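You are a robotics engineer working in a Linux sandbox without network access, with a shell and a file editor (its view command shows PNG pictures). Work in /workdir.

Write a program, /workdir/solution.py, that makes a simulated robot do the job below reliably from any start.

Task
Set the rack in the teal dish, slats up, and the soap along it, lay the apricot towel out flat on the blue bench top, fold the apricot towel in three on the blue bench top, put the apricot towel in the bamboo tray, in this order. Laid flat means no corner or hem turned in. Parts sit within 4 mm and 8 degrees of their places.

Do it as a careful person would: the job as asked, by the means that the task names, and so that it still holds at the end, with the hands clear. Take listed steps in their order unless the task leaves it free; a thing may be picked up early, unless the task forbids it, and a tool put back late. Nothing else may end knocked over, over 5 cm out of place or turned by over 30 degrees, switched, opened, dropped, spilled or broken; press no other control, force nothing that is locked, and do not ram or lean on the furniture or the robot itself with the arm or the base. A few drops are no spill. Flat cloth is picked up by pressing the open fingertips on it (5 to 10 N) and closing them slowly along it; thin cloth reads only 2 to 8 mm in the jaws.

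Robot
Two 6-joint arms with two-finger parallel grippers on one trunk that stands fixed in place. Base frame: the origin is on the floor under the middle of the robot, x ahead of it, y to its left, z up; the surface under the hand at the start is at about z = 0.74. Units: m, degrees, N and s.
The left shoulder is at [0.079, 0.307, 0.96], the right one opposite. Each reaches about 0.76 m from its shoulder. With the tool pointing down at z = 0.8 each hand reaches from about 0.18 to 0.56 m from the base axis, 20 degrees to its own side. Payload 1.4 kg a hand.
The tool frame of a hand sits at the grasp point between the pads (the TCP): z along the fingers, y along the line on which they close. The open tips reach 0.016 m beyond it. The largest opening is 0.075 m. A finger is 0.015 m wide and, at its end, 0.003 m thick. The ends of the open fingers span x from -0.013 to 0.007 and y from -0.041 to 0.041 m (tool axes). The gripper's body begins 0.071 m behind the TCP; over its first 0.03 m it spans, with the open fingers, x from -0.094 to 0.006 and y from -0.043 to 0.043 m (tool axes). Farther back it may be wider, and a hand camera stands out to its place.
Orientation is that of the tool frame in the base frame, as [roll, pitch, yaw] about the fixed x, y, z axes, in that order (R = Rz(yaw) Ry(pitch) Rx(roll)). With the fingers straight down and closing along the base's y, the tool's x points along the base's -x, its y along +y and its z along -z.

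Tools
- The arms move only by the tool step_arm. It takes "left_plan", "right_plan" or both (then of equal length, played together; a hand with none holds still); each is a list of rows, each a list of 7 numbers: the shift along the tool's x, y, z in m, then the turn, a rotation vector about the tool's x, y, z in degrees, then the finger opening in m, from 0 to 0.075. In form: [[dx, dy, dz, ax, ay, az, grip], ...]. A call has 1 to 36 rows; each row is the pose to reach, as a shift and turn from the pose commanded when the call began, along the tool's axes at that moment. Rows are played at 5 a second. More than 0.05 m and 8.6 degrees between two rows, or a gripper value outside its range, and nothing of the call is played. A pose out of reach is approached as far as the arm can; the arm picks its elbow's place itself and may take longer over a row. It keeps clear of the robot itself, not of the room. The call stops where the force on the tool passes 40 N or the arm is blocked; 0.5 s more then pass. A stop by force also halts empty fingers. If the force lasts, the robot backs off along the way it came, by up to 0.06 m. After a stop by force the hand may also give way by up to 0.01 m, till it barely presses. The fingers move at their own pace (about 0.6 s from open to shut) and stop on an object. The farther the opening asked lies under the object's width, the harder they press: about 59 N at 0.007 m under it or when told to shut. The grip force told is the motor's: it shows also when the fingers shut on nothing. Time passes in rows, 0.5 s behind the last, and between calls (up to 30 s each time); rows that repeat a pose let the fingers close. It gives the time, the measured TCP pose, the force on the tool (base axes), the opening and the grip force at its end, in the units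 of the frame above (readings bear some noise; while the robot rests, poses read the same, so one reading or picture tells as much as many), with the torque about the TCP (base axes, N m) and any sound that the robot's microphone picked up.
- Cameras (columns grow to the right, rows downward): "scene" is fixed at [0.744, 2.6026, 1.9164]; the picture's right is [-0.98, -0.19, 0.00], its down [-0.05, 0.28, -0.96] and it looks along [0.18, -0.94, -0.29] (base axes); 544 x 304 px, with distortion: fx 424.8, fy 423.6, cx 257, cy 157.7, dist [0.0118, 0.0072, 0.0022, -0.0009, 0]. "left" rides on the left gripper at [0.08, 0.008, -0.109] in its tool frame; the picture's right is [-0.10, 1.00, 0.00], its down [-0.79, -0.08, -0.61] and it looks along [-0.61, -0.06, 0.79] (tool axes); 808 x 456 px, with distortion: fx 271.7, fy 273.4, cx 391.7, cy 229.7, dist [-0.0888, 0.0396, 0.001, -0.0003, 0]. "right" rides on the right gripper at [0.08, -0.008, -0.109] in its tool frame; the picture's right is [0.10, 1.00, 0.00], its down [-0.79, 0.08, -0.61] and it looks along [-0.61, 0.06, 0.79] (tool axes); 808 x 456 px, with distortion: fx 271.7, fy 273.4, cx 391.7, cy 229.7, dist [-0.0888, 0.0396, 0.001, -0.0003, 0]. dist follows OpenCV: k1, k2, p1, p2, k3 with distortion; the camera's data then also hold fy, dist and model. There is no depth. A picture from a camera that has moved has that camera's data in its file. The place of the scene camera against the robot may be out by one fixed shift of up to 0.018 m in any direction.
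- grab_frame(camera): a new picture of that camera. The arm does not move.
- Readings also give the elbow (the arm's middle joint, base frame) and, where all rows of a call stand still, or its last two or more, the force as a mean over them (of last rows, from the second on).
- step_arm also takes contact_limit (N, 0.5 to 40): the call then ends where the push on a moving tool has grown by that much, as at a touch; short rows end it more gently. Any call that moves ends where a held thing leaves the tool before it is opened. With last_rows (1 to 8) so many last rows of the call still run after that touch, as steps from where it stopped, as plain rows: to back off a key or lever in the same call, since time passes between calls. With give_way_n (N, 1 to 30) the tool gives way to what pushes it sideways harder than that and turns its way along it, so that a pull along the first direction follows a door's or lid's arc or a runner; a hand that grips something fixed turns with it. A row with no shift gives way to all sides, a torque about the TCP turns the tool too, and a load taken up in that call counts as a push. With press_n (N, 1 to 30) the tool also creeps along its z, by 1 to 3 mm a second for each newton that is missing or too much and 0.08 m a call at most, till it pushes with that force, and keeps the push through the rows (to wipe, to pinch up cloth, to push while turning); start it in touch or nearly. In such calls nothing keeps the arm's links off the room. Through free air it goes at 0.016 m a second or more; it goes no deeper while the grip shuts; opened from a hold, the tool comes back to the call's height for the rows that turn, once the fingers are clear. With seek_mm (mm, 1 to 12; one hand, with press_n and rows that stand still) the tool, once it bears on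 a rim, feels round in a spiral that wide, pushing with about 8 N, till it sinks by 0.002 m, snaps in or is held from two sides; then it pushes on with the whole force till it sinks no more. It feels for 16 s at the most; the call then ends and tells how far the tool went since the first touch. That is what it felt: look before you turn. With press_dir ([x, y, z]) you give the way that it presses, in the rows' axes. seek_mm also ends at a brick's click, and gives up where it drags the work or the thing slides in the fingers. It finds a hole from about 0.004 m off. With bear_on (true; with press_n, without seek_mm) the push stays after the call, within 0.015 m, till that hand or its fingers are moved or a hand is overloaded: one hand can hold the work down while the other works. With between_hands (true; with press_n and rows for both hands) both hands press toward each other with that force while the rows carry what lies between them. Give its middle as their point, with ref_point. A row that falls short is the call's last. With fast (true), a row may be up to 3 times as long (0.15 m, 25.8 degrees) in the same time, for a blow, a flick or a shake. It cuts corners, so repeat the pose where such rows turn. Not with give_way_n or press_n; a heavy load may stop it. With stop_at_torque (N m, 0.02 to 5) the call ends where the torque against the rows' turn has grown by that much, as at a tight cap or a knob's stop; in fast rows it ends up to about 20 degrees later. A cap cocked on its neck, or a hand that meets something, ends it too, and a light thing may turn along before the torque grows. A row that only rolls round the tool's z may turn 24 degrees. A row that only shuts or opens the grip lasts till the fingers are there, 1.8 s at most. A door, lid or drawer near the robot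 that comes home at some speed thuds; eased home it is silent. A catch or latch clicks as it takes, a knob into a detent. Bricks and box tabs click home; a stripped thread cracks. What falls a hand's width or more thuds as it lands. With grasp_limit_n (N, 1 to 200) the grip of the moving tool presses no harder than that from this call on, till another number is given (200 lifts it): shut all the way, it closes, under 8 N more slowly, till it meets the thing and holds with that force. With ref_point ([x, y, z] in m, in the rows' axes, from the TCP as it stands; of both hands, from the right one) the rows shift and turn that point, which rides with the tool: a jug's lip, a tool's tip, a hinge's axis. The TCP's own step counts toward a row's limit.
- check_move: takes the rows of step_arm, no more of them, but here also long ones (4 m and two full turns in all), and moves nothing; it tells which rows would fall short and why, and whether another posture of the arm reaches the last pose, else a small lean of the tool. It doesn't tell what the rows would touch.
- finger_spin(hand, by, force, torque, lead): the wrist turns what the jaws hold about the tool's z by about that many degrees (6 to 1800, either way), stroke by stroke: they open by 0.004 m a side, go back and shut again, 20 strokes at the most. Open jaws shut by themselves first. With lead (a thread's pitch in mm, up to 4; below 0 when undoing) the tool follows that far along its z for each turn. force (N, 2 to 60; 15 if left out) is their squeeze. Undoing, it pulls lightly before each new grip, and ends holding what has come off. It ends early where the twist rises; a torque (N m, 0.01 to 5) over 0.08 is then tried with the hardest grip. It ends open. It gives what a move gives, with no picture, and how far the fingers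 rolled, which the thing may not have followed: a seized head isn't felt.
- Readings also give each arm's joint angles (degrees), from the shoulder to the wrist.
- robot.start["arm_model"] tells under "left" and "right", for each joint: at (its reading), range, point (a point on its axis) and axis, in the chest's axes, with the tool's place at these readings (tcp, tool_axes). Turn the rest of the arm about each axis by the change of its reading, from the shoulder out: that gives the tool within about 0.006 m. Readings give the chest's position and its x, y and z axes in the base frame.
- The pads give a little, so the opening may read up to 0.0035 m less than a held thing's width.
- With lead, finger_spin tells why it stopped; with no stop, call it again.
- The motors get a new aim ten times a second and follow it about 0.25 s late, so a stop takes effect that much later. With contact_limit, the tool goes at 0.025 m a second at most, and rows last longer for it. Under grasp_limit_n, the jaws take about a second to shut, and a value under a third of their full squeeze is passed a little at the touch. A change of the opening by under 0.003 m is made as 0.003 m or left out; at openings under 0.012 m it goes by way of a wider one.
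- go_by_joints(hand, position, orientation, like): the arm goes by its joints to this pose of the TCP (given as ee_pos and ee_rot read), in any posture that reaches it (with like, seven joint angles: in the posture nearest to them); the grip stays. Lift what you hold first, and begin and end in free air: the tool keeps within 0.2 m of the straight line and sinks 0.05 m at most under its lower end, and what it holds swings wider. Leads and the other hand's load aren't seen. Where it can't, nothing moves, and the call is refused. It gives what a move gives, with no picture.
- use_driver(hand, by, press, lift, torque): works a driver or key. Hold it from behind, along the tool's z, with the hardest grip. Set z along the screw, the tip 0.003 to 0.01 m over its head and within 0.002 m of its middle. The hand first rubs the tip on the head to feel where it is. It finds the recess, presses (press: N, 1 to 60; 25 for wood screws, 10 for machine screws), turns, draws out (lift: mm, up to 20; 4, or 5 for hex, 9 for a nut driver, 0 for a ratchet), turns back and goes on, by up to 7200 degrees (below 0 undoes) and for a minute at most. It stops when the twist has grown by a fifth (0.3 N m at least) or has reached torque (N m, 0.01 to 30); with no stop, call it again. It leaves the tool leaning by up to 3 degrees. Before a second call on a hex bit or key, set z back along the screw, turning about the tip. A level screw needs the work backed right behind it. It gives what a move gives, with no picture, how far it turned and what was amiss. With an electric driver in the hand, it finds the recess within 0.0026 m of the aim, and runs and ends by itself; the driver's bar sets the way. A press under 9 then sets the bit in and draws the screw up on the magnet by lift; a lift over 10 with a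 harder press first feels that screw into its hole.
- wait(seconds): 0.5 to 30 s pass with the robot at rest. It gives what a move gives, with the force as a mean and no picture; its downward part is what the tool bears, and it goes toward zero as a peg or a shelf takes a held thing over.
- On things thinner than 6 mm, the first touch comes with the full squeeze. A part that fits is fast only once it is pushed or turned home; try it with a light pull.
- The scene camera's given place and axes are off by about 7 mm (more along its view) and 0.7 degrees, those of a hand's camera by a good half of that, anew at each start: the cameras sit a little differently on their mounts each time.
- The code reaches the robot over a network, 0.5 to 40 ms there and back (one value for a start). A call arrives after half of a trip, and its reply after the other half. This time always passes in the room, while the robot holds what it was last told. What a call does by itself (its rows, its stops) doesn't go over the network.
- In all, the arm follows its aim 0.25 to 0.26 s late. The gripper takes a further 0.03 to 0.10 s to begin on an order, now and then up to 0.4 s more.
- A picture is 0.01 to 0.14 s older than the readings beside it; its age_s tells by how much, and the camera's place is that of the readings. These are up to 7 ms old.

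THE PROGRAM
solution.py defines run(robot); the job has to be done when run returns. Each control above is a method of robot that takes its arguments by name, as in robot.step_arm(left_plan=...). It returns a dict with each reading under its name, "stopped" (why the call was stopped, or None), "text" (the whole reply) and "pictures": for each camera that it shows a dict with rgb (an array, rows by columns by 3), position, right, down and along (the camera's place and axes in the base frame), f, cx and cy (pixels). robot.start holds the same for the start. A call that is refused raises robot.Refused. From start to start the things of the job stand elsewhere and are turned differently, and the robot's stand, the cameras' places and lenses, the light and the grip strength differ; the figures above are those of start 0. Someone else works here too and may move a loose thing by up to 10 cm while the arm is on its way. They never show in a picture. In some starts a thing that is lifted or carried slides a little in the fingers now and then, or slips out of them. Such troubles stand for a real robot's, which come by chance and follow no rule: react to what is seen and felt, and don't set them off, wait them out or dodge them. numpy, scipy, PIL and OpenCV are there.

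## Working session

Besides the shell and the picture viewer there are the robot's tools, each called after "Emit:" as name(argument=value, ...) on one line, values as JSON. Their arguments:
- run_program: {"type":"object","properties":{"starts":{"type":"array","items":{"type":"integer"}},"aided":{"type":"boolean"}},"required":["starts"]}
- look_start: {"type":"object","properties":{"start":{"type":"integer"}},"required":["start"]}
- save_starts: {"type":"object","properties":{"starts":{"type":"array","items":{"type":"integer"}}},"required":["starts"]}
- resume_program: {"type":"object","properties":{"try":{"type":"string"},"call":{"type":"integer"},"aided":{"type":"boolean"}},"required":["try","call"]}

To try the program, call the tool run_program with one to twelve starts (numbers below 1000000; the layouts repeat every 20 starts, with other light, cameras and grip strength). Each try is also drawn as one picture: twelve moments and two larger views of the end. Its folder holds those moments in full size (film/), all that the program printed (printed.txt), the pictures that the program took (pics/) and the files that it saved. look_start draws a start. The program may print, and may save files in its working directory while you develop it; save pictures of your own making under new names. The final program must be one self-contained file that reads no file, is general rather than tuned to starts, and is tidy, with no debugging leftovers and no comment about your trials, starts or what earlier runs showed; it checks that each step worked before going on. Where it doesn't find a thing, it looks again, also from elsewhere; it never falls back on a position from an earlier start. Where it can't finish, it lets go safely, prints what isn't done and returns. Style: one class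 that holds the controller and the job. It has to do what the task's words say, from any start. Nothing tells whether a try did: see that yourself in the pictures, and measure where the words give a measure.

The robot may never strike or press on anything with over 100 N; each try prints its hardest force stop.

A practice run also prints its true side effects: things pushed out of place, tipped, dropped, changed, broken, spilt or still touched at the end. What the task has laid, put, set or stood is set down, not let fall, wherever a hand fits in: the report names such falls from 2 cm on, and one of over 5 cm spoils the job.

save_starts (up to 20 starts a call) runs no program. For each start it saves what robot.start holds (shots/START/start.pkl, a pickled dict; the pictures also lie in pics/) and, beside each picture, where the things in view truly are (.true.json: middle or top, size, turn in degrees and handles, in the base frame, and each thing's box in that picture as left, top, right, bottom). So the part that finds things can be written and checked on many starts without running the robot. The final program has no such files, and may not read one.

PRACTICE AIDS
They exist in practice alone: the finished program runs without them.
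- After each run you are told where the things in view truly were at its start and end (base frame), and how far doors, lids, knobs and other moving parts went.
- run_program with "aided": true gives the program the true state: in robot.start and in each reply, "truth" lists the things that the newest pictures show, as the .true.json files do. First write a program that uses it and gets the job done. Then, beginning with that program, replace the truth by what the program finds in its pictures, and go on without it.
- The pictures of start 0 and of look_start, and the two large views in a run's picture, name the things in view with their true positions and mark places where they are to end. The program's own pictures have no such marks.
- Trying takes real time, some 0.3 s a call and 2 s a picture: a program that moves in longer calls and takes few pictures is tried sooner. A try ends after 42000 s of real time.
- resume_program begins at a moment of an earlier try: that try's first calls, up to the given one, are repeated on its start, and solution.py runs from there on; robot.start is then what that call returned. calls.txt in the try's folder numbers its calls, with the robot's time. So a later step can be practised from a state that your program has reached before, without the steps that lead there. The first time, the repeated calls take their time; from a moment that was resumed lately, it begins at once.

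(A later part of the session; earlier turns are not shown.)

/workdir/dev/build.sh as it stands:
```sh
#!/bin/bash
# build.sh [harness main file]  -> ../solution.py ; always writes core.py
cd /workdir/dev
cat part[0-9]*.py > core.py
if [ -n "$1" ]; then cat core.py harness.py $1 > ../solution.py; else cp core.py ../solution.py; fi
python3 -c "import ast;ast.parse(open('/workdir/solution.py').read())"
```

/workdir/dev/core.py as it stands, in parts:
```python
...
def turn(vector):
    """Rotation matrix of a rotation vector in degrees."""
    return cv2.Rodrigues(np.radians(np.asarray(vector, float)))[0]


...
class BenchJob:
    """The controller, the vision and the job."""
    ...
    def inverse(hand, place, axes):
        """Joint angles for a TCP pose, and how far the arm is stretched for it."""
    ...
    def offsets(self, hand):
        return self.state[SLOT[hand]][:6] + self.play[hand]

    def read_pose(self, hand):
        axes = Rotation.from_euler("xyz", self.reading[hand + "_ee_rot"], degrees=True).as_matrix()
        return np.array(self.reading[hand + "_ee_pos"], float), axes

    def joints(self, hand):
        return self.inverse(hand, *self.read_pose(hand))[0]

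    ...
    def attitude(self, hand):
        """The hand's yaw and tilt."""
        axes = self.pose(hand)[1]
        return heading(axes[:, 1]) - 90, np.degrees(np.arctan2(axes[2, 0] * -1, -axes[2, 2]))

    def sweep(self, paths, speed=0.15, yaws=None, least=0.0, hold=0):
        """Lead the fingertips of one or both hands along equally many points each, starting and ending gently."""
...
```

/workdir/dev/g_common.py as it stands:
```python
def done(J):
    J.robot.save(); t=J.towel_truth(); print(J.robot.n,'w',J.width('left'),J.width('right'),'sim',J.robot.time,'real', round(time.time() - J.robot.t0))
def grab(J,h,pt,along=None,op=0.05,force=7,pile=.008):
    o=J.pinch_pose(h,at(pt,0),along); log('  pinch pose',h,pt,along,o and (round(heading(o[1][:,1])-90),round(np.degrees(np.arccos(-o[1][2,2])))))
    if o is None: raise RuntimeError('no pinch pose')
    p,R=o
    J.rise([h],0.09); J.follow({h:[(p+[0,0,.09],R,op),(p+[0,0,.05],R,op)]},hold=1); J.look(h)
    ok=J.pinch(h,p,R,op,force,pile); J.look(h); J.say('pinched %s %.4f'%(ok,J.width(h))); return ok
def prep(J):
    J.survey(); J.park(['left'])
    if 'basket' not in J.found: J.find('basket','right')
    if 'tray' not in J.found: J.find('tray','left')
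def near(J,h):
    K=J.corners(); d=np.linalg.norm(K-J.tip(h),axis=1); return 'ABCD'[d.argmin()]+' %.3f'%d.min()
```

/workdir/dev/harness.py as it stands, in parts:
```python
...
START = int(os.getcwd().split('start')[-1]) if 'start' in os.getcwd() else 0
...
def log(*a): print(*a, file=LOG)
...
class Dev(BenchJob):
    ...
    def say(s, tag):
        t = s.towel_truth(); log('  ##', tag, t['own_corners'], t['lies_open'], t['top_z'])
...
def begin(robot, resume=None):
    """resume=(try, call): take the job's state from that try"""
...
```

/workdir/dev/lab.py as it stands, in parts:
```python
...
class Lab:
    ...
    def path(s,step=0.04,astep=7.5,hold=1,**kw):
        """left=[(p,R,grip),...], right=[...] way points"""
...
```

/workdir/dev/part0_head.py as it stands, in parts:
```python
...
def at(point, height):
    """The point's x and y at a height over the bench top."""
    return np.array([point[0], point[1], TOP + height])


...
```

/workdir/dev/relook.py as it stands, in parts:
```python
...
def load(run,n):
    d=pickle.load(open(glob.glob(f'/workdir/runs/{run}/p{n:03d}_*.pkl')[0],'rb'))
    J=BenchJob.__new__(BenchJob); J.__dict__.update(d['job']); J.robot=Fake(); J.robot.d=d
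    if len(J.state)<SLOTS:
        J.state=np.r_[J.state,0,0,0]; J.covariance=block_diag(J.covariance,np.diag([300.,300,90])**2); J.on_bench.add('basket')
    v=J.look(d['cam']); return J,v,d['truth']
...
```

```bash
cd /workdir/dev; cat part2_vision.py
```

```text
    # ------------------------------------------------------------------ pictures

    @staticmethod
    def picture_axes(picture):
        u, _, vt = np.linalg.svd(np.array([picture["right"], picture["down"], picture["along"]], float).T)
        return u @ vt

    @staticmethod
    def sample(image, pixels):
        pixels = np.asarray(pixels, np.float32)
        values = cv2.remap(image, pixels.reshape(len(pixels), -1, 2), None, cv2.INTER_LINEAR,
                           borderMode=cv2.BORDER_REPLICATE)
        return values.reshape(pixels.shape[:-1] + image.shape[2:])

    @staticmethod
    def rays(view, pixels):
        """Directions (x, y, 1) in the camera's frame, by the lens figures as told."""
        picture = view.picture
        if not len(pixels):
            return np.zeros((0, 3))
        matrix = np.array([[picture["f"], 0, picture["cx"]], [0, picture["fy"], picture["cy"]], [0, 0, 1.0]])
        flat = cv2.undistortPointsIter(np.asarray(pixels, float).reshape(-1, 1, 2), matrix,
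                                       np.asarray(picture["dist"], float), None, None, (3, 25, 1e-6)).reshape(-1, 2)
        return np.c_[flat, np.ones(len(flat))]

    def aim(self, view, arm, play):
        """Set the view's tool and camera pose and lens correction from an arm model."""
        shift, axes = self.mount[view.hand]
        view.tool = self.forward(view.hand, view.q + arm[:6] + play)
        view.place = view.tool[0] + view.tool[1] @ (shift + arm[6:9] / 1000)
        view.axes = view.tool[1] @ axes @ turn(arm[9:12])
        view.scale = np.array([1 + arm[12] / 100] * 2 + [1.0])
        view.shift = np.r_[arm[13:15] / view.picture["f"], 0.0]

    @staticmethod
    def project(view, points):
        """Pixels of points in the base frame; points out of view land far outside the picture."""
        picture = view.picture
        local = (np.atleast_2d(points) - view.place) @ view.axes
        depth = np.maximum(local[:, 2], 0.4 * np.hypot(local[:, 0], local[:, 1]) + 1e-6)
        x, y, _ = ((local / depth[:, None] - view.shift) / view.scale).T
        k1, k2, p1, p2, k3 = picture["dist"]
        r2 = x * x + y * y
        radial = 1 + r2 * (k1 + r2 * (k2 + r2 * k3))
        return np.c_[picture["f"] * (x * radial + 2 * p1 * x * y + p2 * (r2 + 2 * x * x)) + picture["cx"],
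                     picture["fy"] * (y * radial + p1 * (r2 + 2 * y * y) + 2 * p2 * x * y) + picture["cy"]]

    def cast(self, view, pixels, height=0.0):
        """Where pixels meet the level at a height over the bench top."""
        way = (self.rays(view, pixels) * view.scale + view.shift) @ view.axes.T
        return view.place + way * ((TOP + height - view.place[2]) / np.minimum(way[:, 2], -1e-3))[:, None]

    def over_bench(self, points, margin=0.0):
        place, axes = self.thing("bench")
        return (np.abs((np.atleast_2d(points) - place) @ axes)[:, :2] < np.array(SIZE["bench"][:2]) / 2 + margin).all(1)

    def sort_colours(self, view):
        """Take the picture's colours relative to the bench's, and mark what has which colour."""
        smooth = cv2.GaussianBlur(view.picture["rgb"].astype(np.float32), (0, 0), 0.8) + 6.0
        rows, columns = np.indices(smooth.shape[:2], dtype=np.float32)
        outward = ((columns - view.picture["cx"]) ** 2 + (rows - view.picture["cy"]) ** 2) / 400.0 ** 2
        grid = np.s_[4::8, 4::8]
        ground = self.cast(view, np.c_[columns[grid].ravel(), rows[grid].ravel()])
        if "bench" in self.found:
            inner = self.over_bench(ground, -0.03)
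        else:
            inner = (np.abs(ground[:, 0] - 0.58) < 0.22) & (np.abs(ground[:, 1] - 0.1) < 0.4)
        logs, far = np.log(smooth[grid].reshape(-1, 3)), outward[grid].ravel()
        tint = logs[:, [0, 2]] - logs[:, 1:2]
        colour = self.bench_colour.get(view.hand)
        level = np.log(150.0)
        if inner.sum() > 30:
            inner &= (logs[:, 1] > np.percentile(logs[inner, 1], 90) - 0.7)
            if colour is None:
                colour = np.array([np.median(tint[inner], axis=0), [0.0, 0.0]])
            basis = np.c_[np.ones(len(far)), far]
            for spread in (0.1, 0.07, 0.06):
                near = inner & (np.abs(tint - basis @ colour) < spread).all(1)
                unclipped = near & (logs.max(1) < np.log(252.0))
                a = basis[unclipped]
                colour = colour + np.linalg.solve(a.T @ a + 30 * np.eye(2), a.T @ (tint[unclipped] - a @ colour))
            if near.sum() > 30:
                level = np.median(logs[near, 1])
                self.bench_colour[view.hand] = colour
        if colour is None:
            raise RuntimeError("the bench is not in view")
        tints = np.exp(colour[0] + outward[..., None] * colour[1]).astype(np.float32)
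        view.relative = smooth / (np.float32(np.exp(level)) * np.dstack([tints[..., 0], np.ones_like(rows), tints[..., 1]]))
        r, g, b = np.moveaxis(view.relative, 2, 0)
        red, blue = np.log(r / g), np.log(b / g)
        glare = (smooth[..., 2] > 252) & (smooth[..., 0] < smooth[..., 1] + 2) & (smooth[..., 1] > 215)
        view.dark = view.relative.max(2) < 0.45
        view.mask = {
            "bench": ((red < 0.09) & (red > -0.15) & (np.abs(blue) < 0.09) & (g > 0.35)) | glare,
            "dish": (red < -0.17) & (blue < -0.02) & (g > 0.16),
            "soap": (red > 0.11) & (blue > -0.045) & (red + 2.2 * blue > 0.09) & (r > 0.5) & ~glare,
            "basket": (red > 0.0) & (red < 0.19) & (blue < -0.17) & (blue < -0.06 - red) & (g > 0.3),
            "wood": (red > 0.2) & (blue < -0.22) & (red < 0.3 - 0.35 * blue) & (red > -0.42 * blue) & (g > 0.25),
            "towel": (red > 0.42) & (blue < -0.27) & (red > 0.3 - 0.35 * blue) & (blue < -0.42 * red) & (r > 0.2),
        }
        coarse = self.over_bench(ground).reshape(rows[grid].shape).astype(np.uint8)
        view.mask["basket"] &= cv2.resize(coarse, rows.shape[::-1], interpolation=cv2.INTER_NEAREST) > 0
        view.mask["rack"] = view.mask["tray"] = view.mask["wood"]
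        view.contrast = {"bench": g + b - r, "dish": g - r, "soap": r + b - 2 * g, "rack": r - b, "tray": r - b,
                         "basket": g - b, "towel": r - b}

    def outline(self, view, name, region, beside):
        """Rays through the region's outline, at the places where the mask beside lies outside it."""
        contours, _ = cv2.findContours(region, cv2.RETR_EXTERNAL, cv2.CHAIN_APPROX_NONE)
        if not contours:
            return np.zeros((0, 3))
        pixels = np.vstack(contours)[:, 0].astype(np.float32)
        if name != "bench":
            filled = cv2.fillConvexPoly(np.zeros_like(region), cv2.convexHull(pixels.astype(np.int32)), 1)
            if name == "rack":
                core = cv2.erode(filled, np.ones((5, 5), np.uint8))
                pixels = pixels[core[pixels[:, 1].astype(int), pixels[:, 0].astype(int)] == 0]
                region = filled
        pixels = pixels[(pixels > 4).all(1) & (pixels < np.array(region.shape[::-1]) - 5).all(1)]
        pixels = pixels[::6 if name in ("bench", "tray", "basket") else max(2, len(pixels) // 130)]
        if len(pixels) < 4:
            return np.zeros((0, 3))
        soft = cv2.blur(region.astype(np.float32), (7, 7))
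        normal = np.stack([self.sample(soft, pixels - d) - self.sample(soft, pixels + d) for d in 2 * np.eye(2)], 1)
        normal /= np.linalg.norm(normal, axis=1, keepdims=True) + 1e-9
        steps = np.arange(-4.0, 4.1, 0.5)
        profile = self.sample(view.contrast[name], pixels[:, None] + normal[:, None] * steps[:, None])
        fall = profile[:, :-2] - profile[:, 2:]
        fall = np.maximum(fall - 0.45 * fall.max(1, keepdims=True), 0) + 1e-9
        if name == "dish":
            fall *= np.cumsum(fall[:, ::-1], 1)[:, ::-1] < 0.8 * fall.sum(1, keepdims=True) + fall
        offset = (fall * steps[1:-1]).sum(1) / fall.sum(1)
        keep = (np.abs(offset) < 2.9) & (self.sample(beside.astype(np.float32), pixels + 5 * normal) > 0.5)
        return self.rays(view, (pixels + normal * offset[:, None])[keep])

    def fingertips(self, view):
        """Once for each hand: rays through both fingertips, with the points in the tool frame that they show."""
        opening, found, shifts = self.width(view.hand), [], []
        if opening < 0.06 or view.hand in self.tips_known:
            return []
        for side in (-1, 1):
            point = np.array([0.006, side * (opening / 2 + 0.0017), TIP[2]])
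            u, v = self.project(view, view.tool[0] + view.tool[1] @ point)[0].round().astype(int)
            window = np.s_[v - 28:v + 36, u - 30:u + 30]
            patch = cv2.resize(view.relative[window].max(2), None, fx=4, fy=4)
            behind, finger = np.percentile(patch, 75), np.percentile(patch, 4)
            _, labels = cv2.connectedComponents((patch < (behind + finger) / 2).astype(np.uint8))
            if behind < 2 * finger or not labels[-1].any():
                continue
            ys, xs = np.nonzero(labels == np.bincount(labels[-1][labels[-1] > 0]).argmax())
            top = ys.min()
            if not 8 < top < len(patch) - 45 or not 11 < np.ptp(xs[ys == top + 40]) / 4 < 17:
                continue
            pixel = [u - 30 + xs[ys == top + 8].mean() / 4 - 0.375, v - 28 + top / 4 - 0.5]
            if view.mask["bench"][int(pixel[1]) - 8:int(pixel[1]) - 4, int(pixel[0]) - 5:int(pixel[0]) + 6].all():
                found.append((self.rays(view, [pixel])[0], point))
                shifts.append(np.subtract(pixel, (u, v)))
        if len(found) < 2 or np.linalg.norm(shifts[0] - shifts[1]) > 10:
            return []
        self.tips_known.add(view.hand)
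        return found

    # ------------------------------------------------------------------ fitting outlines

    def thing(self, name, values=None):
        """Pose of a thing that stands on the bench."""
        x, y, yaw = self.state[SLOT[name]] if values is None else values
        return np.array([x / 1000, y / 1000, TOP]), rot(2, yaw)

    @staticmethod
    def pair(view, name, pose, rays, gate):
        """Pair outline rays with the nearest edges of the thing's shape; drop those over gate pixels off."""
        local = (SHAPE[name] @ pose[1].T + pose[0] - view.place) @ view.axes
        true = rays * view.scale + view.shift
        if name == "bench":
            x, y, _ = (view.place - pose[0]) @ pose[1]
            near, right, left = (int(v) for v in (x > SHAPE[name][0, 0], y > SHAPE[name][0, 1], y < SHAPE[name][2, 1]))
            edges = np.array([(near, 2 + near), (right, 4 + right), (2 + left, 6 + left), (5, 7)])
            a, b = local[edges[:, 0]], local[edges[:, 1]]
            normal = np.cross(a, b)
            off = np.abs(true @ normal.T) / np.hypot(normal[:, 0], normal[:, 1])
            off[(true @ np.cross(normal, a).T < 0) | (true @ np.cross(b, normal).T < 0)] = 9.0
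            nearest, off = off.argmin(1), off.min(1)
        else:
            flat = local[:, :2] / np.maximum(local[:, 2:], 0.01)
            hull = cv2.convexHull(flat.astype(np.float32), returnPoints=False)[:, 0]
            edges = np.c_[hull, np.roll(hull, -1)]
            along = flat[edges[:, 1]] - flat[edges[:, 0]]
            normal = along[:, ::-1] * [1, -1] / (np.linalg.norm(along, axis=1, keepdims=True) + 1e-9)
            off = true[:, :2] @ normal.T - (normal * flat[edges[:, 0]]).sum(1)
            nearest, off = off.argmax(1), np.abs(off.max(1))
        keep = off * view.picture["f"] < gate
        return rays[keep], edges[nearest[keep]]

    @staticmethod
    def misfit(view, name, pose, rays, edges):
        """Pixel distances of paired rays from their edges."""
        local = (SHAPE[name] @ pose[1].T + pose[0] - view.place) @ view.axes
        a, b = local[edges[:, 0]], local[edges[:, 1]]
        normal = a[:, [1, 2, 0]] * b[:, [2, 0, 1]] - a[:, [2, 0, 1]] * b[:, [1, 2, 0]]
        return ((normal * (rays * view.scale + view.shift)).sum(1) * view.picture["f"]
                / (np.hypot(normal[:, 0], normal[:, 1]) + 1e-12))

    def fit(self, view, name, rays, start, spread, gates=(60, 30, 15, 8, 5, 3, 3)):
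        """Fit a thing's pose to its outline; spread: how far (mm, degrees) it may move along and about its axes."""
        spread = np.asarray(spread, float)
        free, change = np.flatnonzero(spread), np.zeros(6)

        def pose(c):
            return start[0] + start[1] @ c[:3] / 1000, start[1] @ turn(c[3:])

        information = np.diag(spread[free] ** -2.0)
        for gate in gates:
            paired = self.pair(view, name, pose(change), rays, gate)
            error = self.misfit(view, name, pose(change), *paired)
            slope = np.stack([(self.misfit(view, name, pose(change + 0.05 * np.eye(6)[i]), *paired) - error) / 0.05
                              for i in free], 1)
            weighted = slope.T / (4.0 + (6.0 * error / gate) ** 2)
            information = weighted @ slope + np.diag(spread[free] ** -2.0)
            change[free] -= np.linalg.solve(information, weighted @ error + change[free] / spread[free] ** 2)
        doubt = np.zeros(6)
        doubt[free] = np.sqrt(np.diag(np.linalg.inv(information)))
        return SimpleNamespace(pose=pose(change), rays=rays, doubt=doubt,
                               agreeing=len(self.pair(view, name, pose(change), rays, 3.0)[0]))

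    def patches(self, view, name):
        """The patches of a thing's colour that lie over the bench: (mask, middle, length, width)."""
        mask = cv2.morphologyEx(view.mask[name].astype(np.uint8), cv2.MORPH_OPEN, np.ones((2, 2), np.uint8))
        gap = {"rack": 7, "dish": 41, "basket": 41}.get(name, 1)
        joined = cv2.dilate(mask, np.ones((gap, gap), np.uint8))
        _, labels, stats, middles = cv2.connectedComponentsWithStats(joined)
        found = []
        for i in 1 + np.argsort(-stats[1:, 4])[:10]:
            region = ((labels == i) & (mask > 0)).astype(np.uint8)
            if region.sum() < 120 or not self.over_bench(self.cast(view, middles[i:i + 1], 0.02), 0.01)[0]:
                continue
            ground = self.cast(view, cv2.convexHull(cv2.findNonZero(region))[:, 0], 0.7 * SIZE[name][2])
            middle, sides, _ = cv2.minAreaRect(ground[:, :2].astype(np.float32))
            found.append((region, np.array(middle), max(sides), min(sides)))
        return found

    def search(self, view, name, height=0.0, beside=None):
        """Find a thing that stands at a height over the bench, wherever it is in the picture."""
        length, width, _ = SIZE[name]
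        best = None
        for region, middle, long_side, short_side in self.patches(view, name):
            if not (0.7 * length < long_side < 1.15 * length + 0.04 and 0.5 * width < short_side < 1.15 * width + 0.04):
                continue
            rays = self.outline(view, name, region, view.mask["bench"] if beside is None else beside)
            if len(rays) < 20:
                continue
            for yaw in (0, 45, 90, 135):
                match = self.fit(view, name, rays, (at(middle, height), rot(2, yaw)), [60, 60, 6, 0, 0, 40])
                sure = match.doubt[:2].max() < 3 and match.doubt[5] < 3
                if sure and match.agreeing > max(0.8 * len(rays), best.agreeing if best else 0):
                    best = match
        return best

    def track(self, view, name, pose, spread, beside=None, margin=14):
        """Find a thing near where it is expected, also if only part of it shows."""
        hull = cv2.convexHull(self.project(view, SHAPE[name] @ pose[1].T + pose[0]).clip(-2000, 3000).astype(np.int32))
        near = cv2.fillConvexPoly(np.zeros(view.dark.shape, np.uint8), hull, 1)
        near = cv2.dilate(near, np.ones((2 * margin + 1,) * 2, np.uint8))
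        region = cv2.morphologyEx(view.mask[name].astype(np.uint8) & near, cv2.MORPH_OPEN, np.ones((2, 2), np.uint8))
        if region.sum() < 100:
            return None
        rays = self.outline(view, name, region, view.mask["bench"] if beside is None else beside)
        if len(rays) < 15:
            return None
        match = self.fit(view, name, rays, pose, spread, (margin + 4, margin, 8, 5, 3, 3))
        return match if match.agreeing > max(14, 0.6 * len(rays)) else None

    def place_bench(self, view, rays):
        """A first guess of the bench's place, from its outline."""
        def score(x, y):
            pose = self.thing("bench", (x, y, 0.0))
            error = self.misfit(view, "bench", pose, *self.pair(view, "bench", pose, rays, 30))
            return (1 - (error / 30) ** 2).sum()

        guesses = [(x, y) for x in range(440, 801, 30) for y in range(-150, 401, 30)]
        self.state[SLOT["bench"]] = (*max(guesses, key=lambda guess: score(*guess)), 0.0)
        self.found.add("bench")

    def adjust(self, view, seen, tips, gates):
        """One Kalman update of the arm model and the things' places; seen: {name: (rays, guessed place)}.

        Each picture has its own joint play, and each thing may have jumped since the last one.
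        """
        loose = [name for name in seen if name != "bench"]
        play = slice(SLOTS, SLOTS + 6)
        jump = {name: slice(play.stop + 3 * i, play.stop + 3 * i + 3) for i, name in enumerate(loose)}
        prior = np.r_[self.state, np.zeros(6 + 3 * len(loose))]
        z = np.r_[view.state, view.play, np.zeros(3 * len(loose))]
        for name in loose:
            z[jump[name]] = seen[name][1] - z[SLOT[name]]
        jump_spread = {name: np.array([100.0, 100.0, 60.0]) for name in loose}
        known = np.linalg.inv(self.covariance)
        arm = SLOT[view.hand]

        def pose(v, name):
            return self.thing(name, v[SLOT[name]] + (v[jump[name]] if name in jump else 0.0))

        def errors(v, pairs):
            self.aim(view, v[arm], v[play])
            parts = [self.misfit(view, name, pose(v, name), *pairs[name]) for name in seen]
            for ray, point in tips:
                local = (view.tool[0] + view.tool[1] @ point - view.place) @ view.axes
                parts.append((local / local[2] - ray * view.scale - view.shift)[:2] * view.picture["f"])
            return np.concatenate(parts)

        for count, gate in enumerate(gates):
            self.aim(view, z[arm], z[play])
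            pairs = {name: self.pair(view, name, pose(z, name), seen[name][0], gate) for name in seen}
            error = errors(z, pairs)
            slope = np.zeros((len(error), len(z)))
            for i in np.r_[(arm, *(SLOT[name] for name in seen))]:
                slope[:, i] = (errors(z + 0.02 * (np.arange(len(z)) == i), pairs) - error) / 0.02
            slope[:, play] = slope[:, arm][:, :6]
            for name in loose:
                slope[:, jump[name]] = slope[:, SLOT[name]]
            noise = np.concatenate([np.full(len(pairs[name][0]), max(EDGE_NOISE[name], gate / 1.5)) for name in seen])
            weight = np.r_[noise ** -2.0 / (1 + (2.5 * error[:len(noise)] / gate) ** 2), np.full(2 * len(tips), 3.0)]
            belief = block_diag(known, np.diag(np.concatenate([JOINT_PLAY, *jump_spread.values()]) ** -2.0))
            covariance = np.linalg.inv(belief + (slope.T * weight) @ slope)
            z = z - covariance @ (belief @ (z - prior) + (slope.T * weight) @ error)
            if count == len(gates) - 3:
                for name in loose:
                    doubt = covariance[jump[name], jump[name]] + np.eye(3)
                    if name in self.found and z[jump[name]] @ np.linalg.solve(doubt, z[jump[name]]) < 12:
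                        jump_spread[name] = np.array([0.6, 0.6, 0.5])
        merge = np.eye(SLOTS, len(z))
        for name in loose:
            merge[SLOT[name], jump[name]] = np.eye(3)
        view.state, view.play = merge @ z, z[play]
        self.aim(view, z[arm], view.play)
        return merge @ covariance @ merge.T

    def look(self, hand):
        """Take a picture, refine the model with it and note which things it shows."""
        picture = self.robot.grab_frame(camera=hand)["pictures"][hand]
        shift, axes = self.mount[hand]
        tool_axes = self.picture_axes(picture) @ axes.T
        view = SimpleNamespace(hand=hand, picture=picture, play=np.zeros(6),
                               q=self.inverse(hand, picture["position"] - tool_axes @ shift, tool_axes)[0])
        self.aim(view, self.state[SLOT[hand]], view.play)
        self.sort_colours(view)
        bench = cv2.morphologyEx(view.mask["bench"].astype(np.uint8), cv2.MORPH_OPEN, np.ones((3, 3), np.uint8))
        _, labels, stats, _ = cv2.connectedComponentsWithStats(bench)
        bench = ((stats[:, 4] > 1500)[labels] & (labels > 0)).astype(np.uint8)
        rays = self.outline(view, "bench", bench, ~(view.mask["towel"] | view.mask["wood"]))
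        if "bench" not in self.found:
            self.place_bench(view, rays)
        seen, tips, view.state = {"bench": (rays, None)}, self.fingertips(view), self.state
        joints = np.arange(6) + SLOT[hand].start
        self.covariance[joints, joints] += (0.3 * JOINT_PLAY) ** 2
        rough = self.covariance[joints, joints].sum() > 5
        self.adjust(view, seen, tips, (45, 45, 30, 20, 12, 8, 5) if rough else (14, 9, 5))
        for name in sorted(self.on_bench):
            match = None
            if name in self.found:
                match = self.track(view, name, self.thing(name, view.state[SLOT[name]]), [12, 12, 2, 0, 0, 6])
            if match is None or match.agreeing < 0.8 * len(match.rays):
                match = self.search(view, name) or match
            if match and unit(view.place - match.pose[0])[2] > 0.5:
                yaw, before = heading(match.pose[1][:, 0]), self.state[SLOT[name]][2]
                seen[name] = (match.rays, np.r_[match.pose[0][:2] * 1000, before + wrap(yaw - before, 90 if name == "basket" else 180)])
        self.covariance = self.adjust(view, seen, tips, (10, 6, 4, 3, 3))
        self.state, self.play[hand] = view.state, view.play
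        self.found |= set(seen)
        view.seen, view.evidence = set(seen), seen
        return view
```

```bash
cd /workdir/dev; cat part3_parts.py; cat lg.sh sh.py relook.py m_parts.py
```

```text
    # ------------------------------------------------------------------ finding things

    def survey(self):
        """Look over the bench from several postures, so that both arms are modelled."""
        for x, y, z, yaw in ((0.32, 0.22, 0.99, -10), (0.42, 0.27, 0.97, -75), (0.36, 0.16, 0.92, 20)):
            self.follow({hand: [(np.array([x, 0.04 + y * SIDE[hand], z]), facing(yaw * SIDE[hand]), OPEN)]
                         for hand in HANDS}, hold=1)
            for hand in HANDS:
                self.look(hand)

    def park(self, hands):
        """Take hands up and out of the way."""
        hands = [hand for hand in hands if np.linalg.norm(self.pose(hand)[0] - self.rest_pose(hand)[0]) > 0.03]
        if hands:
            self.rise(hands, 0.12)
            self.follow({hand: [(*self.rest_pose(hand), None)] for hand in hands})

    def lookouts(self, first):
        """Pictures of the bench from one place after another, beginning with the given hand."""
        for x, y, z, yaw, tilt in ((0.33, 0.13, 0.95, -10, 0), (0.42, 0.3, 0.98, -60, 10), (0.3, 0.3, 0.99, 15, 5),
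                                   (0.5, 0.1, 0.98, -25, 25), (0.26, 0.05, 0.93, -30, 0), (0.55, 0.35, 0.98, 10, 25)):
            for hand in (first, OTHER[first]):
                self.park([OTHER[hand]])
                self.rise([hand], 0.12)
                self.move(hand, np.array([x, y * SIDE[hand], z]), facing(yaw * SIDE[hand], tilt), hold=1)
                yield self.look(hand)

    def find(self, name, hand):
        """Look from place to place until a thing that stands on the bench is seen."""
        if not any(name in view.seen for view in self.lookouts(hand)):
            raise RuntimeError(f"the {name} is not to be seen")

    # ------------------------------------------------------------------ rack and soap

    def place_of(self, name):
        """Where a part belongs."""
        place, axes = self.thing("dish")
        return at(place + axes @ self.rack_offset * (0.7 if name == "soap" else 0.0), SEAT[name]), axes

    @staticmethod
    def grasp_pose(pose, flip, tilt, above=0.0):
        """TCP pose for taking a part by its long sides."""
        axes = facing(heading(pose[1][:, 0]) + flip, tilt)
        return pose[0] + [0, 0, GRASP_HEIGHT + above] - axes @ TIP, axes

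    def plan_carry(self, source, target, hands=HANDS):
        """The hand, the flips at both ends and the tilt that best reach both poses, or None."""
        options = []
        for hand in hands:
            for tilt in (0, 8, -8, 16, 24, 32):
                ends = [max((min(self.slack(hand, *self.grasp_pose(pose, flip, tilt, above)) for above in (0.0, 0.06)), flip)
                            for flip in (0, 180)) for pose in (source, target)]
                room = min(ends[0][0], ends[1][0])
                if room > 3:
                    options.append((min(room, 18) - 0.3 * abs(tilt), hand, ends[0][1], ends[1][1], tilt))
        return max(options)[1:] if options else None

    def distance(self, name, points):
        """How far points lie outside a thing, seen from above."""
        place, axes = self.thing(name)
        beyond = np.abs((points - place) @ axes)[..., :2] - np.array(SIZE[name][:2]) / 2
        return np.linalg.norm(np.maximum(beyond, 0), axis=-1) + np.minimum(beyond.max(-1), 0)

    def room_for_part(self, spot, source):
        """Whether a part that comes from source can be set down at a spot."""
        return self.distance("bench", spot) < -0.06 and all(
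            self.distance(name, spot) > 0.07 or np.linalg.norm(self.thing(name)[0] - source) < 0.01 for name in self.on_bench)

    def halfway(self, source, target):
        """A free spot on the bench from which a part can be carried on, where no single carry does it."""
        near = self.thing("bench")[0][0] - SIZE["bench"][0] / 2
        spots = [(at((x, y), 0.0), rot(2, yaw)) for x in np.arange(near + 0.07, 0.62, 0.03)
                 for y in self.thing("bench")[0][1] + np.arange(-0.2, 0.16, 0.03) for yaw in (0, 45, 90, 135)]
        for spot in sorted(spots, key=lambda spot: np.linalg.norm(spot[0] - [0.4, 0.0, TOP])):
            if self.room_for_part(spot[0], source[0]) and self.plan_carry(source, spot) and self.plan_carry(spot, target):
                return spot
        raise RuntimeError("a part is out of reach")

    def part_seen(self, view, name):
        """A part's pose in the picture: on the bench, or in or on the dish."""
        if name in view.seen:
            return self.thing(name)
        beside = view.mask["bench"] | view.mask["dish"] | (view.mask["wood"] & (name == "soap"))
        match = self.track(view, name, self.place_of(name), [12, 12, 4, 8, 8, 8], beside, margin=24)
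        if match is None or match.agreeing < 0.75 * len(match.rays):
            match = self.search(view, name, SEAT[name], beside) or match
        if match is None or match.doubt[:2].max() > 2.5:
            return None
        return match.pose

    def pick(self, name, source, target):
        """Take a part up. Returns (hand, the part's pose in the tool frame), or None with empty hands."""
        opening = SIZE[name][1] + 0.016
        for _ in range(6):
            plan = self.plan_carry(source, target) or self.plan_carry(source, self.halfway(source, target))
            hand, flip, _, tilt = plan
            hover = self.grasp_pose(source, flip, tilt, 0.035)
            self.park([OTHER[hand]])
            if np.linalg.norm(self.pose(hand)[0] - hover[0]) > 0.02 or np.linalg.norm(turn_of(hover[1] @ self.pose(hand)[1].T)) > 12:
                self.rise([hand], 0.08)
                self.move(hand, hover[0] + [0, 0, 0.04], hover[1], opening)
            self.move(hand, *hover, opening, pace=0.025, hold=1)
            seen = self.part_seen(self.look(hand), name)
            if seen is None:
                return None
            twist = wrap(heading(seen[1][:, 0]) - heading(source[1][:, 0]), 180)
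            near = np.linalg.norm(seen[0] - source[0]) < 0.008 and abs(twist) < 8
            source = seen[0], rot(2, heading(source[1][:, 0]) + twist)
            if near:
                break
        else:
            return None
        grasp = self.grasp_pose(source, flip, tilt)
        self.settle(hand, *self.grasp_pose(source, flip, tilt, 0.016), 0.002, 3)
        if not self.move(hand, *grasp, pace=0.006, contact_limit=8):
            self.settle(hand, *grasp, 0.0008, 4)
        if abs(self.pose(hand)[0][2] - grasp[0][2]) < 0.003:
            self.set_grip([hand], 0.0, 6, grasp_limit_n=25)
            place, axes = self.pose(hand)
            inside = axes.T @ (source[0] + [0, 0, 0.012] - place) * [1, 0, 1] - axes.T @ [0, 0, 0.012]
            if self.holds(hand, name):
                self.on_bench.discard(name)
                self.move(hand, place + [0, 0, TOP + CARRY_HEIGHT - source[0][2]], axes)
                return hand, (inside, grasp[1].T @ source[1])
        self.set_grip([hand], OPEN, 3)
        self.rise([hand], 0.08)
        return None

    def holds(self, hand, name):
        return -0.007 < self.width(hand) - SIZE[name][1] < 0.006

    def held_pose(self, view, name, held):
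        """A held part's pose in the tool frame, corrected by the picture."""
        place, axes = view.tool
        beside = view.mask["bench"] | view.mask["dish"] | (view.mask["wood"] & (name == "soap"))
        match = self.track(view, name, (place + axes @ held[0], axes @ held[1]), [10, 2, 3, 1.5, 6, 2], beside, margin=30)
        return held if match is None else (axes.T @ (match.pose[0] - place), axes.T @ match.pose[1])

    def carry_pose(self, hand, held, target, above):
        """TCP pose that has the held part level, that high over the target."""
        poses = []
        for flip in (0, 180):
            axes = target[1] @ rot(2, flip) @ held[1].T
            poses.append((target[0] + [0, 0, above] - axes @ held[0], axes))
        return max(poses, key=lambda pose: self.slack(hand, *pose))

    def put(self, hand, name, held, spot=None):
        """Carry the held part to its place, or to a spot on the bench, and set it down."""
        clear, low = (0.018 if name == "rack" else 0.01), 0.0015
        above, trims = clear, 0
        for attempt in range(14):
            target = spot or self.place_of(name)
            far = np.linalg.norm((self.tip(hand) - target[0])[:2]) > 0.018
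            if far:
                above = clear
            goal = self.carry_pose(hand, held, target, TOP + CARRY_HEIGHT - target[0][2] if far else above)
            if self.slack(hand, *goal) < 0 and not spot:
                spot = self.halfway_in_hand(hand, held)
                continue
            if far:
                self.rise([hand], CARRY_HEIGHT + GRASP_HEIGHT)
                self.move(hand, *goal, pace=0.025, hold=1)
            else:
                self.settle(hand, *goal, *((0.0015, 2) if above == clear else (0.0008, 4)))
            if not self.holds(hand, name):
                break
            view = self.look(hand)
            held = self.held_pose(view, name, held)
            if not spot and "dish" not in view.seen:
                self.rise([hand], 0.09 + 0.005 * attempt)
                self.look(hand)
                above = clear
                continue
            target = spot or self.place_of(name)
            off = self.carry_pose(hand, held, target, above)[0] - self.pose(hand)[0]
            if far or np.linalg.norm(off) > (0.004 if above == clear else 0.006):
                above = clear
            elif above == clear:
                self.settle(hand, *self.carry_pose(hand, held, target, clear - 0.003), 0.001, 4)
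                self.settle(hand, *self.carry_pose(hand, held, target, 0.005), 0.0012, 2)
                if self.pose(hand)[0][2] < self.carry_pose(hand, held, target, 0.009)[0][2]:
                    above = low
            elif np.hypot(*off[:2]) < 0.0012 + 0.0003 * trims:
                break
            else:
                trims += 1
        else:
            self.move(hand, self.pose(hand)[0] - [0, 0, self.tip(hand)[2] - TOP - GRASP_HEIGHT], contact_limit=4)
        self.set_grip([hand], SIZE[name][1] + 0.01, 3)
        place = self.pose(hand)[0]
        self.follow({hand: [(place + [0, 0, 0.02], None, None), (place + [0, 0, 0.045], None, OPEN)]}, pace=0.012, hold=2)

    def halfway_in_hand(self, hand, held):
        """A free spot on the bench that the hand reaches with the part as it holds it."""
        place, axes = self.pose(hand)
        spots = [(at(place + rot(2, a)[:, 0] * r, 0.0), rot(2, heading((axes @ held[1])[:, 0])))
                 for r in (0.0, 0.04, 0.08, 0.12, 0.16) for a in range(0, 360, 30)]
        for spot in spots:
            if self.room_for_part(spot[0], place) and self.slack(hand, *self.carry_pose(hand, held, spot, 0.02)) > 3:
                return spot
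        raise RuntimeError("no free spot for a part")

    def seat(self, name):
        """Bring a part to its place and check it there; again if it isn't well within the limits."""
        source, hand = (self.thing(name) if name in self.found else None), "right" if name == "rack" else "left"
        for attempt in range(8):
            if "dish" not in self.found:
                self.find("dish", hand)
            if source is None:
                source = next(filter(None, (self.part_seen(view, name) for view in self.lookouts(hand))), None)
            if source is None:
                raise RuntimeError(f"the {name} is not to be seen")
            taken = self.pick(name, source, self.place_of(name))
            if taken:
                hand, held = taken
                direct = self.slack(hand, *self.carry_pose(hand, held, self.place_of(name), 0.02)) > 0
                self.put(hand, name, held, None if direct else self.halfway(source, self.place_of(name)))
            view = self.look(hand)
            source = self.part_seen(view, name) if taken else None
            if source is None or "dish" not in view.seen:
                continue
            place, axes = self.place_of(name)
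            off = source[0] - place
            twist = wrap(heading(source[1][:, 0]) - heading(axes[:, 0]), 180)
            level = abs(off[2]) < 0.004 and source[1][2, 2] > np.cos(np.radians(5))
            if level and np.hypot(*off[:2]) < 0.0022 + 0.0003 * attempt and abs(twist) < 4.5:
                if name == "rack":
                    self.rack_offset = axes.T @ off * [1, 1, 0]
                return
        raise RuntimeError(f"the {name} would not sit in its place")
#!/bin/bash
# lg.sh run-glob regex [cols]
for r in $(ls -d /workdir/runs/$1 | sort -t t -k3 -n); do echo "== ${r##*/}"; grep -v '^[0-9]* look' $r/log.txt | sed 's/play_rows<//; s/\], \[/|/g; s/, /,/g; s/0\./\./g' | grep -E "$2" | cut -c1-${3:-140}; done
import sys,glob,pickle,os
from PIL import Image,ImageDraw
# sh.py cols width run:idx,idx ...   (idx: python index into the run's pictures, or pNN)
cols=int(sys.argv[1]); w=int(sys.argv[2]); fs=[]
for a in sys.argv[3:]:
    r,ix=a.split(':')
    for d in sorted(glob.glob(f'/workdir/runs/{r}'),key=lambda d:int(d.split('start')[-1])):
        P=sorted(glob.glob(d+'/p*.pkl'))
        for i in ix.split(','):
            if '~' in i: lo,hi=i.split('~'); fs+=[p for p in P if int(lo)<=int(os.path.basename(p)[1:4])<=int(hi or 999)]
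            elif i[0]=='p': fs+=glob.glob(f'{d}/p{int(i[1:]):03d}_*.pkl')
            else: fs.append(P[int(i)])
h=w*456//808
im=Image.new('RGB',(w*cols,h*((len(fs)+cols-1)//cols)))
for i,f in enumerate(fs):
    a=Image.fromarray(pickle.load(open(f,'rb'))['pic']['rgb']).resize((w,h),Image.LANCZOS).rotate(180)
    ImageDraw.Draw(a).text((3,3),f.split('start')[-1][:-4],fill=(255,255,0)); im.paste(a,(w*(i%cols),h*(i//cols)))
im.save('/tmp/z.png')
import pickle,glob,sys
sys.path.insert(0,'/workdir/dev')
from core import *
import overlay
np.set_printoptions(precision=1,suppress=True,linewidth=200)
class Fake:
    def grab_frame(s,camera): return {'pictures':{camera:s.d['pic']}}
def load(run,n):
    d=pickle.load(open(glob.glob(f'/workdir/runs/{run}/p{n:03d}_*.pkl')[0],'rb'))
    J=BenchJob.__new__(BenchJob); J.__dict__.update(d['job']); J.robot=Fake(); J.robot.d=d
    if len(J.state)<SLOTS:
        J.state=np.r_[J.state,0,0,0]; J.covariance=block_diag(J.covariance,np.diag([300.,300,90])**2); J.on_bench.add('basket')
    v=J.look(d['cam']); return J,v,d['truth']
def zoom(J,v,centre,items,half=110,K=4):
    u,w=J.project(v,centre)[0]; M=np.array([[K,0,-K*(u-half)+(K-1)/2],[0,K,-K*(w-half)+(K-1)/2]])
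    im=cv2.warpAffine(v.picture['rgb'],M,(2*half*K,2*half*K),flags=cv2.INTER_CUBIC)
    P=lambda pts:J.project(v,pts)@M[:,:2].T+M[:,2]
    for name,pose,rays in items:
        if pose is not None:
            h=cv2.convexHull((P(SHAPE[name]@pose[1].T+pose[0])*16).astype(np.int32)); cv2.polylines(im,[h],True,(255,255,0),1,cv2.LINE_AA,4)
        if rays is not None and len(rays):
            for p in P(v.place+(rays*v.scale+v.shift)@v.axes.T): cv2.circle(im,tuple(np.clip(p,-999,3000).round().astype(int).tolist()),2,(255,0,0),-1)
    return im[::-1,::-1]
def run(robot):
    J = begin(robot)
    try:
        J.survey()
        J.seat('rack'); J.done.append('rack'); print('rack', J.robot.n, J.true_off('rack', 'dish'), J.rack_offset * 1e3)
        J.seat('soap'); J.done.append('soap'); print('soap', J.robot.n, J.true_off('soap', 'rack'), J.true_off('soap', 'dish'))
        J.park(HANDS)
    except RuntimeError as e:
        print('FAIL', e)
    J.robot.save(); print('real', round(time.time() - J.robot.t0))
```

```bash
cd /workdir/dev; ./lg.sh '015_start[26]' '^(3[0-9]|4[0-9]|5[0-9]) |##' 230 | tail -60; ls ../runs/015_start2 | head -40; tail -5 ../runs/015_start2/calls.txt | cut -c1-300
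```

```text
== 015_start2
  ## hung [[.553,.01,.996|.472,-.037,.949|.573,-.07,1.163|.551,.012,1.28]] .12 1.333
31 5.8 set_grip<take_lowest 3 L[ .495 -.018  .223] w.0030 F[-.7,.5,.2] 
  ## K1 True B .032 R D .059 [[.56,.004,.996|.467,-.017,.952|.57,-.071,1.164|.548,.012,1.278]] .11 1.334
32 55.6 sweep 20 L[.459 .165 .307] w.0030 F[.3,-2.7,.4] R[ .464 -.14   .381] w.0062 F[-3.9,-.7,-5.7] 
  ## spread [[.484,.033,.895|.439,.17,1.075|.464,-.168,.967|.516,-.09,1.087]] .17 1.152
35 6.2 sweep 18 L[.585 .163 .095] w.0030 F[6.5,-4.3,.9] R[ .59  -.148  .163] w.0060 F[-3.3,2.3,-.8] 
  ## laid [[.547,.025,.744|.566,.165,.863|.593,-.176,.747|.649,-.112,.86]] .18 .929
38 63.5 sweep 11 L[.6   .199 .085] w.0030 F[1.7,-3.6,-1.2] R[ .602 -.098  .043] w.0062 F[-3.1,.1,.8] 
39 64.9 set_grip<_run_code 2 R[ .6   -.109  .041] w.0747 F[-.2,.8,.3] 
40 68.0 sweep 13 R[ .411 -.105  .169] w.0747 F[5.8,3.1,1.6] 
  ## released [[.549,.088,.745|.584,.213,.855|.554,-.095,.743|.691,-.078,.743]] .3 .876
42 7.7 grab 9 R[.579 .092 .048] w.0517 F[-3.9,-4.1,.3] 
44 72.1 move<pinch 3 R[.582 .093 .014] w.0517 F[3.7,3.4,.3] 
45 74.2 press<pinch<grab 8 R[.589 .099 .01 ] w.0516 F[-4.2,-3.0,4.1] 
46 78.2 press<pinch<grab 7 R[.602 .109 .01 ] w.0037 F[-3.8,-2.0,7.6] 
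  ## pinched True .0037 [[.579,.098,.746|.584,.214,.855|.553,-.079,.743|.691,-.078,.743]] .28 .876
48 81.8 sweep 25 L[.541 .139 .261] w.0030 F[6.7,-4.6,2.2] R[ .553 -.056  .215] w.0037 F[-1.9,1.5,-.5] 
  ## curtain L B .036 R A .025 [[.532,-.067,.962|.518,.144,1.025|.541,-.062,.743|.711,-.006,.743]] .22 1.053
== 015_start6
  ## hung [[.538,.018,.967|.575,-.054,.899|.597,-.066,1.129|.588,.009,1.289]] .14 1.323
31 56.2 set_grip<take_lowest 3 L[ .611 -.037  .167] w.0034 F[-1.4,.7,.7] 
  ## K1 True B .023 R D .062 [[.578,-.024,.967|.594,-.032,.9|.597,-.071,1.13|.585,.009,1.281]] .12 1.322
32 6.4 sweep 18 L[.458 .158 .305] w.0030 F[1.0,-4.4,.2] R[ .468 -.181  .393] w.0072 F[3.7,4.1,2.9] 
  ## spread [[.527,.051,.882|.447,.158,1.056|.496,-.078,.992|.538,-.15,1.103]] .18 1.161
35 65.0 sweep 18 L[.592 .175 .103] w.0034 F[6.7,-3.8,1.0] R[ .587 -.212  .171] w.0072 F[-.2,2.0,-.8] 
  ## laid [[.546,.048,.743|.58,.178,.85|.594,-.141,.75|.658,-.192,.873]] .21 .938
38 68.8 sweep 13 L[.603 .215 .082] w.0030 F[5.2,-2.1,1.0] R[ .598 -.122  .032] w.0072 F[-3.8,-.9,.0] 
39 7.1 set_grip<_run_code 2 R[ .597 -.123  .029] w.0749 F[-.1,.1,.6] 
40 73.2 sweep 13 R[ .41  -.1    .172] w.0749 F[2.5,1.6,.7] 
  ## released [[.537,.074,.743|.592,.217,.832|.611,-.08,.744|.631,-.189,.745]] .37 .882
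42 76.0 grab 9 R[.568 .068 .062] w.0521 F[3.5,3.5,.2] 
44 77.5 move<pinch 4 R[.568 .068 .013] w.0521 F[-2.9,-2.7,1.2] 
45 79.6 press<pinch<grab 8 R[.576 .075 .008] w.0521 F[-2.4,-2.6,4.9] 
46 86.8 press<pinch<grab 7 R[.594 .088 .008] w.0042 F[-.3,1.6,8.2] 
  ## pinched True .0042 [[.566,.085,.755|.592,.219,.831|.609,-.07,.744|.626,-.18,.747]] .35 .881
48 9.1 sweep 24 L[.547 .146 .223] w.0034 F[5.3,-2.4,.8] R[ .55  -.055  .182] w.0042 F[-3.7,-.4,-.5] 
  ## curtain L B .017 R A .034 [[.527,-.065,.939|.537,.147,.973|.57,-.052,.743|.709,-.047,.743]] .25 1.015
calls.txt
film
film.png
log.txt
p002_left.pkl
p003_right.pkl
p005_left.pkl
p006_right.pkl
p008_left.pkl
p009_right.pkl
p012_right.pkl
p018_left.pkl
p020_left.pkl
p022_left.pkl
p024_left.pkl
p026_left.pkl
p028_left.pkl
p030_left.pkl
p033_left.pkl
p034_right.pkl
p036_left.pkl
p037_right.pkl
p041_right.pkl
p043_right.pkl
p047_right.pkl
p049_left.pkl
pics
printed.txt
solution.py
st
45 74.2 s step_arm
46 78.2 s step_arm
47 78.2 s grab_frame
48 81.8 s step_arm
49 81.8 s grab_frame
```

```bash
cd /workdir/dev; cat > /tmp/m.py <<'EOF'
def run(robot):
    J = begin(robot, ('015_start%d'%START, 47))
    log(J.attitude('left'), J.attitude('right'))
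    J.sweep({'left':[at((.55,.16),.2),at((.53,.125),.5)],'right':[at((.55,-.06),.2),at((.53,-.115),.5)]},.14); J.say('curtain'); print(J.reading['text'][:900])
    log(J.attitude('left'), J.attitude('right'))
    done(J)
EOF
cat g_common.py /tmp/m.py > m.py; ./build.sh m.py; nproc; python3 -c "import numba" 
```

```text
2Traceback (most recent call last):
  File "<string>", line 1, in <module>
    import numba
ModuleNotFoundError: No module named 'numba'
```

Emit:
resume_program(try="015_start2", call=47, aided=true)

```text
start 2: the program ran to its end; ended at 82 s after 1 calls; force stops 0; side effects: apricot towel is still touched; picture: runs/016_start2/film.png
truly, at the start (base frame, m): teal soap dish middle [0.275, -0.086, 0.748], turned -85.0 degrees; slatted soap rack middle [0.271, -0.209, 0.751], turned -92.0 degrees; lavender guest soap middle [0.29, 0.054, 0.752], turned 110.0 degrees; apricot towel middle [0.328, -0.382, 0.76], its own corners [[0.225, -0.3, 0.769], [0.247, -0.479, 0.747], [0.423, -0.468, 0.782], [0.408, -0.279, 0.747]], 31% lying open; blue bench top top [0.528, 0.07, 0.74], turned -90.0 degrees; guest tray top [0.37, 0.478, 0.745], turned -85.0 degrees; towel basket middle [0.33, -0.382, 0.757], turned -83.0 degrees
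truly, at the end (base frame, m): teal soap dish middle [0.275, -0.086, 0.748], turned -85.0 degrees; slatted soap rack middle [0.271, -0.209, 0.751], turned -92.0 degrees; lavender guest soap middle [0.29, 0.054, 0.752], turned 110.0 degrees; apricot towel middle [0.602, 0.042, 0.864], its own corners [[0.532, -0.067, 0.956], [0.517, 0.143, 1.026], [0.546, -0.061, 0.743], [0.715, -0.014, 0.743]], 22% lying open; blue bench top top [0.528, 0.07, 0.74], turned -90.0 degrees; guest tray top [0.37, 0.478, 0.745], turned -85.0 degrees; towel basket middle [0.33, -0.382, 0.757], turned -83.0 degrees; flush valve board middle [0.538, 0.07, 0.548], turned -90.0 degrees
time_s: 81.8
left_ee_pos: [0.5362, 0.1355, 1.022]
left_ee_rot: [-177.0, 29.3, 166.3]
left_wrist_force: [-2.5, -1.6, -2.0]
left_ft_torque: [0.0, 0.01, -0.04]
left_gripper_width: 0.0031
left_grasp_force: 24.3
left_joint angles: [18.5, 39.4, 0.0, 43.7, 67.4, 89.3, 4.2]
left_elbow: [0.238, 0.24, 1.164]
right_ee_pos: [0.5465, -0.0637, 0.9625]
right_ee_rot: [-178.0, 25.5, -153.6]
right_wrist_force: [-1.2, 2.4, 0.1]
right_ft_torque: [0.08, -0.07, -0.14]
right_gripper_width: 0.0037
right_grasp_force: 59.0
right_joint angles: [26.5, 60.0, 0.0, 18.8, 75.7, 92.0, 0.1]
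right_elbow: [0.282, -0.189, 1.092]
right hand out of reach, approached as far as the arm can: row 14 (row 14: the arm can't take that pose from this posture; short by 0.023 m and 2.0 degrees)
left joints allow a turn about the tool's z of: [120.0, -110.0]
right joints allow a turn about the tool's z of: [20.0, -20.0]
chest position: 
48 w 0.0031 0.0037 sim 81.8 real 34
```

```bash
cd /workdir/dev; cat > /tmp/t.py <<'EOF'
import sys,pickle; sys.path.insert(0,'/workdir/dev')
from core import *
np.set_printoptions(precision=3,suppress=True,linewidth=200)
J=BenchJob.__new__(BenchJob); J.__dict__.update(pickle.load(open('/workdir/runs/015_start2/st/47.pkl','rb')))
class R:
    def step_arm(s,**k):
        p0,r0=J.read_pose('right')
        for i,row in enumerate(k['right_plan']):
            p=p0+r0@row[:3]; r=r0@turn(row[3:6]); q,st=J.inverse('right',p,r); print(i+1,p,q.round(1),round(st,4))
        return {'stopped':None}
J.robot=R(); print(J.offsets('right'),J.joints('right'),J.reading['right_joint angles'])
J.sweep({'left':[at((.55,.16),.2),at((.53,.125),.5)],'right':[at((.55,-.06),.2),at((.53,-.115),.5)]},.14)
EOF
python3 /tmp/t.py
```

```text
[-0.333 -0.572  1.037 -0.834 -2.361  0.433] [ 40.715  79.139  37.494  17.696 109.276  19.63 ] [40.7, 79.2, 0.0, 37.5, 17.7, 109.3, 19.7]
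1 [0.59  0.103 0.767] [ 41.9  77.   41.5  14.2 112.9  16.9] 0.5012
2 [0.59  0.094 0.772] [ 40.8  75.2  42.7  16.2 110.7  16.5] 0.4999
3 [0.586 0.084 0.773] [ 39.5  77.8  34.5  26.9 107.8  16.2] 0.5078
4 [0.585 0.072 0.799] [ 38.5  70.2  44.   24.1 106.   14.6] 0.4984
5 [0.582 0.056 0.822] [ 36.9  68.1  41.   32.3 103.   13. ] 0.5017
6 [0.576 0.038 0.843] [ 35.1  67.8  34.9  42.8 100.   11. ] 0.5075
7 [0.569 0.017 0.86 ] [33.5 63.8 37.8 46.3 98.1  8.9] 0.505
8 [ 0.563 -0.001  0.881] [32.  60.9 37.8 50.9 96.4  6.8] 0.5049
9 [ 0.56  -0.019  0.906] [30.5 59.1 35.3 56.6 95.   4.9] 0.5071
10 [ 0.553 -0.038  0.923] [29.  52.6 43.6 54.5 94.1  3.2] 0.4988
11 [ 0.548 -0.056  0.947] [27.4 52.  38.5 61.9 93.2  1.7] 0.5043
12 [ 0.542 -0.071  0.966] [26.2 48.6 40.4 63.7 92.5  0.4] 0.5024
13 [ 0.54  -0.076  0.994] [25.7 44.1 42.9 62.3 92.  -0.6] 0.4996
14 [ 0.538 -0.082  1.024] [25.2 42.2 39.6 65.1 91.9 -0.7] 0.5032
15 [ 0.535 -0.087  1.051] [24.8 40.1 37.6 66.7 91.9 -0.7] 0.5051
16 [ 0.532 -0.092  1.075] [24.4 33.5 45.3 61.  91.9 -0.7] 0.4969
17 [ 0.529 -0.098  1.105] [24.  32.6 40.6 63.8 91.9 -0.7] 0.5022
18 [ 0.529 -0.102  1.122] [23.6 33.9 34.7 67.1 91.9 -0.7] 0.5076
19 [ 0.524 -0.108  1.156] [23.1 27.6 39.9 62.3 91.9 -0.7] 0.5029
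20 [ 0.521 -0.114  1.182] [22.7 23.4 43.  58.4 91.9 -0.7] 0.4995
21 [ 0.524 -0.117  1.197] [22.3 25.8 35.9 61.7 91.9 -0.7] 0.5066
22 [ 0.517 -0.122  1.224] [22.  18.9 44.3 54.1 91.9 -0.7] 0.498
23 [ 0.516 -0.125  1.238] [21.7 17.5 44.9 52.3 91.9 -0.7] 0.4973
24 [ 0.521 -0.124  1.237] [21.6 21.1 38.6 56.3 91.9 -0.7] 0.5042
25 [ 0.52  -0.125  1.24 ] [21.6 22.  36.4 57.6 91.9 -0.7] 0.5062
```

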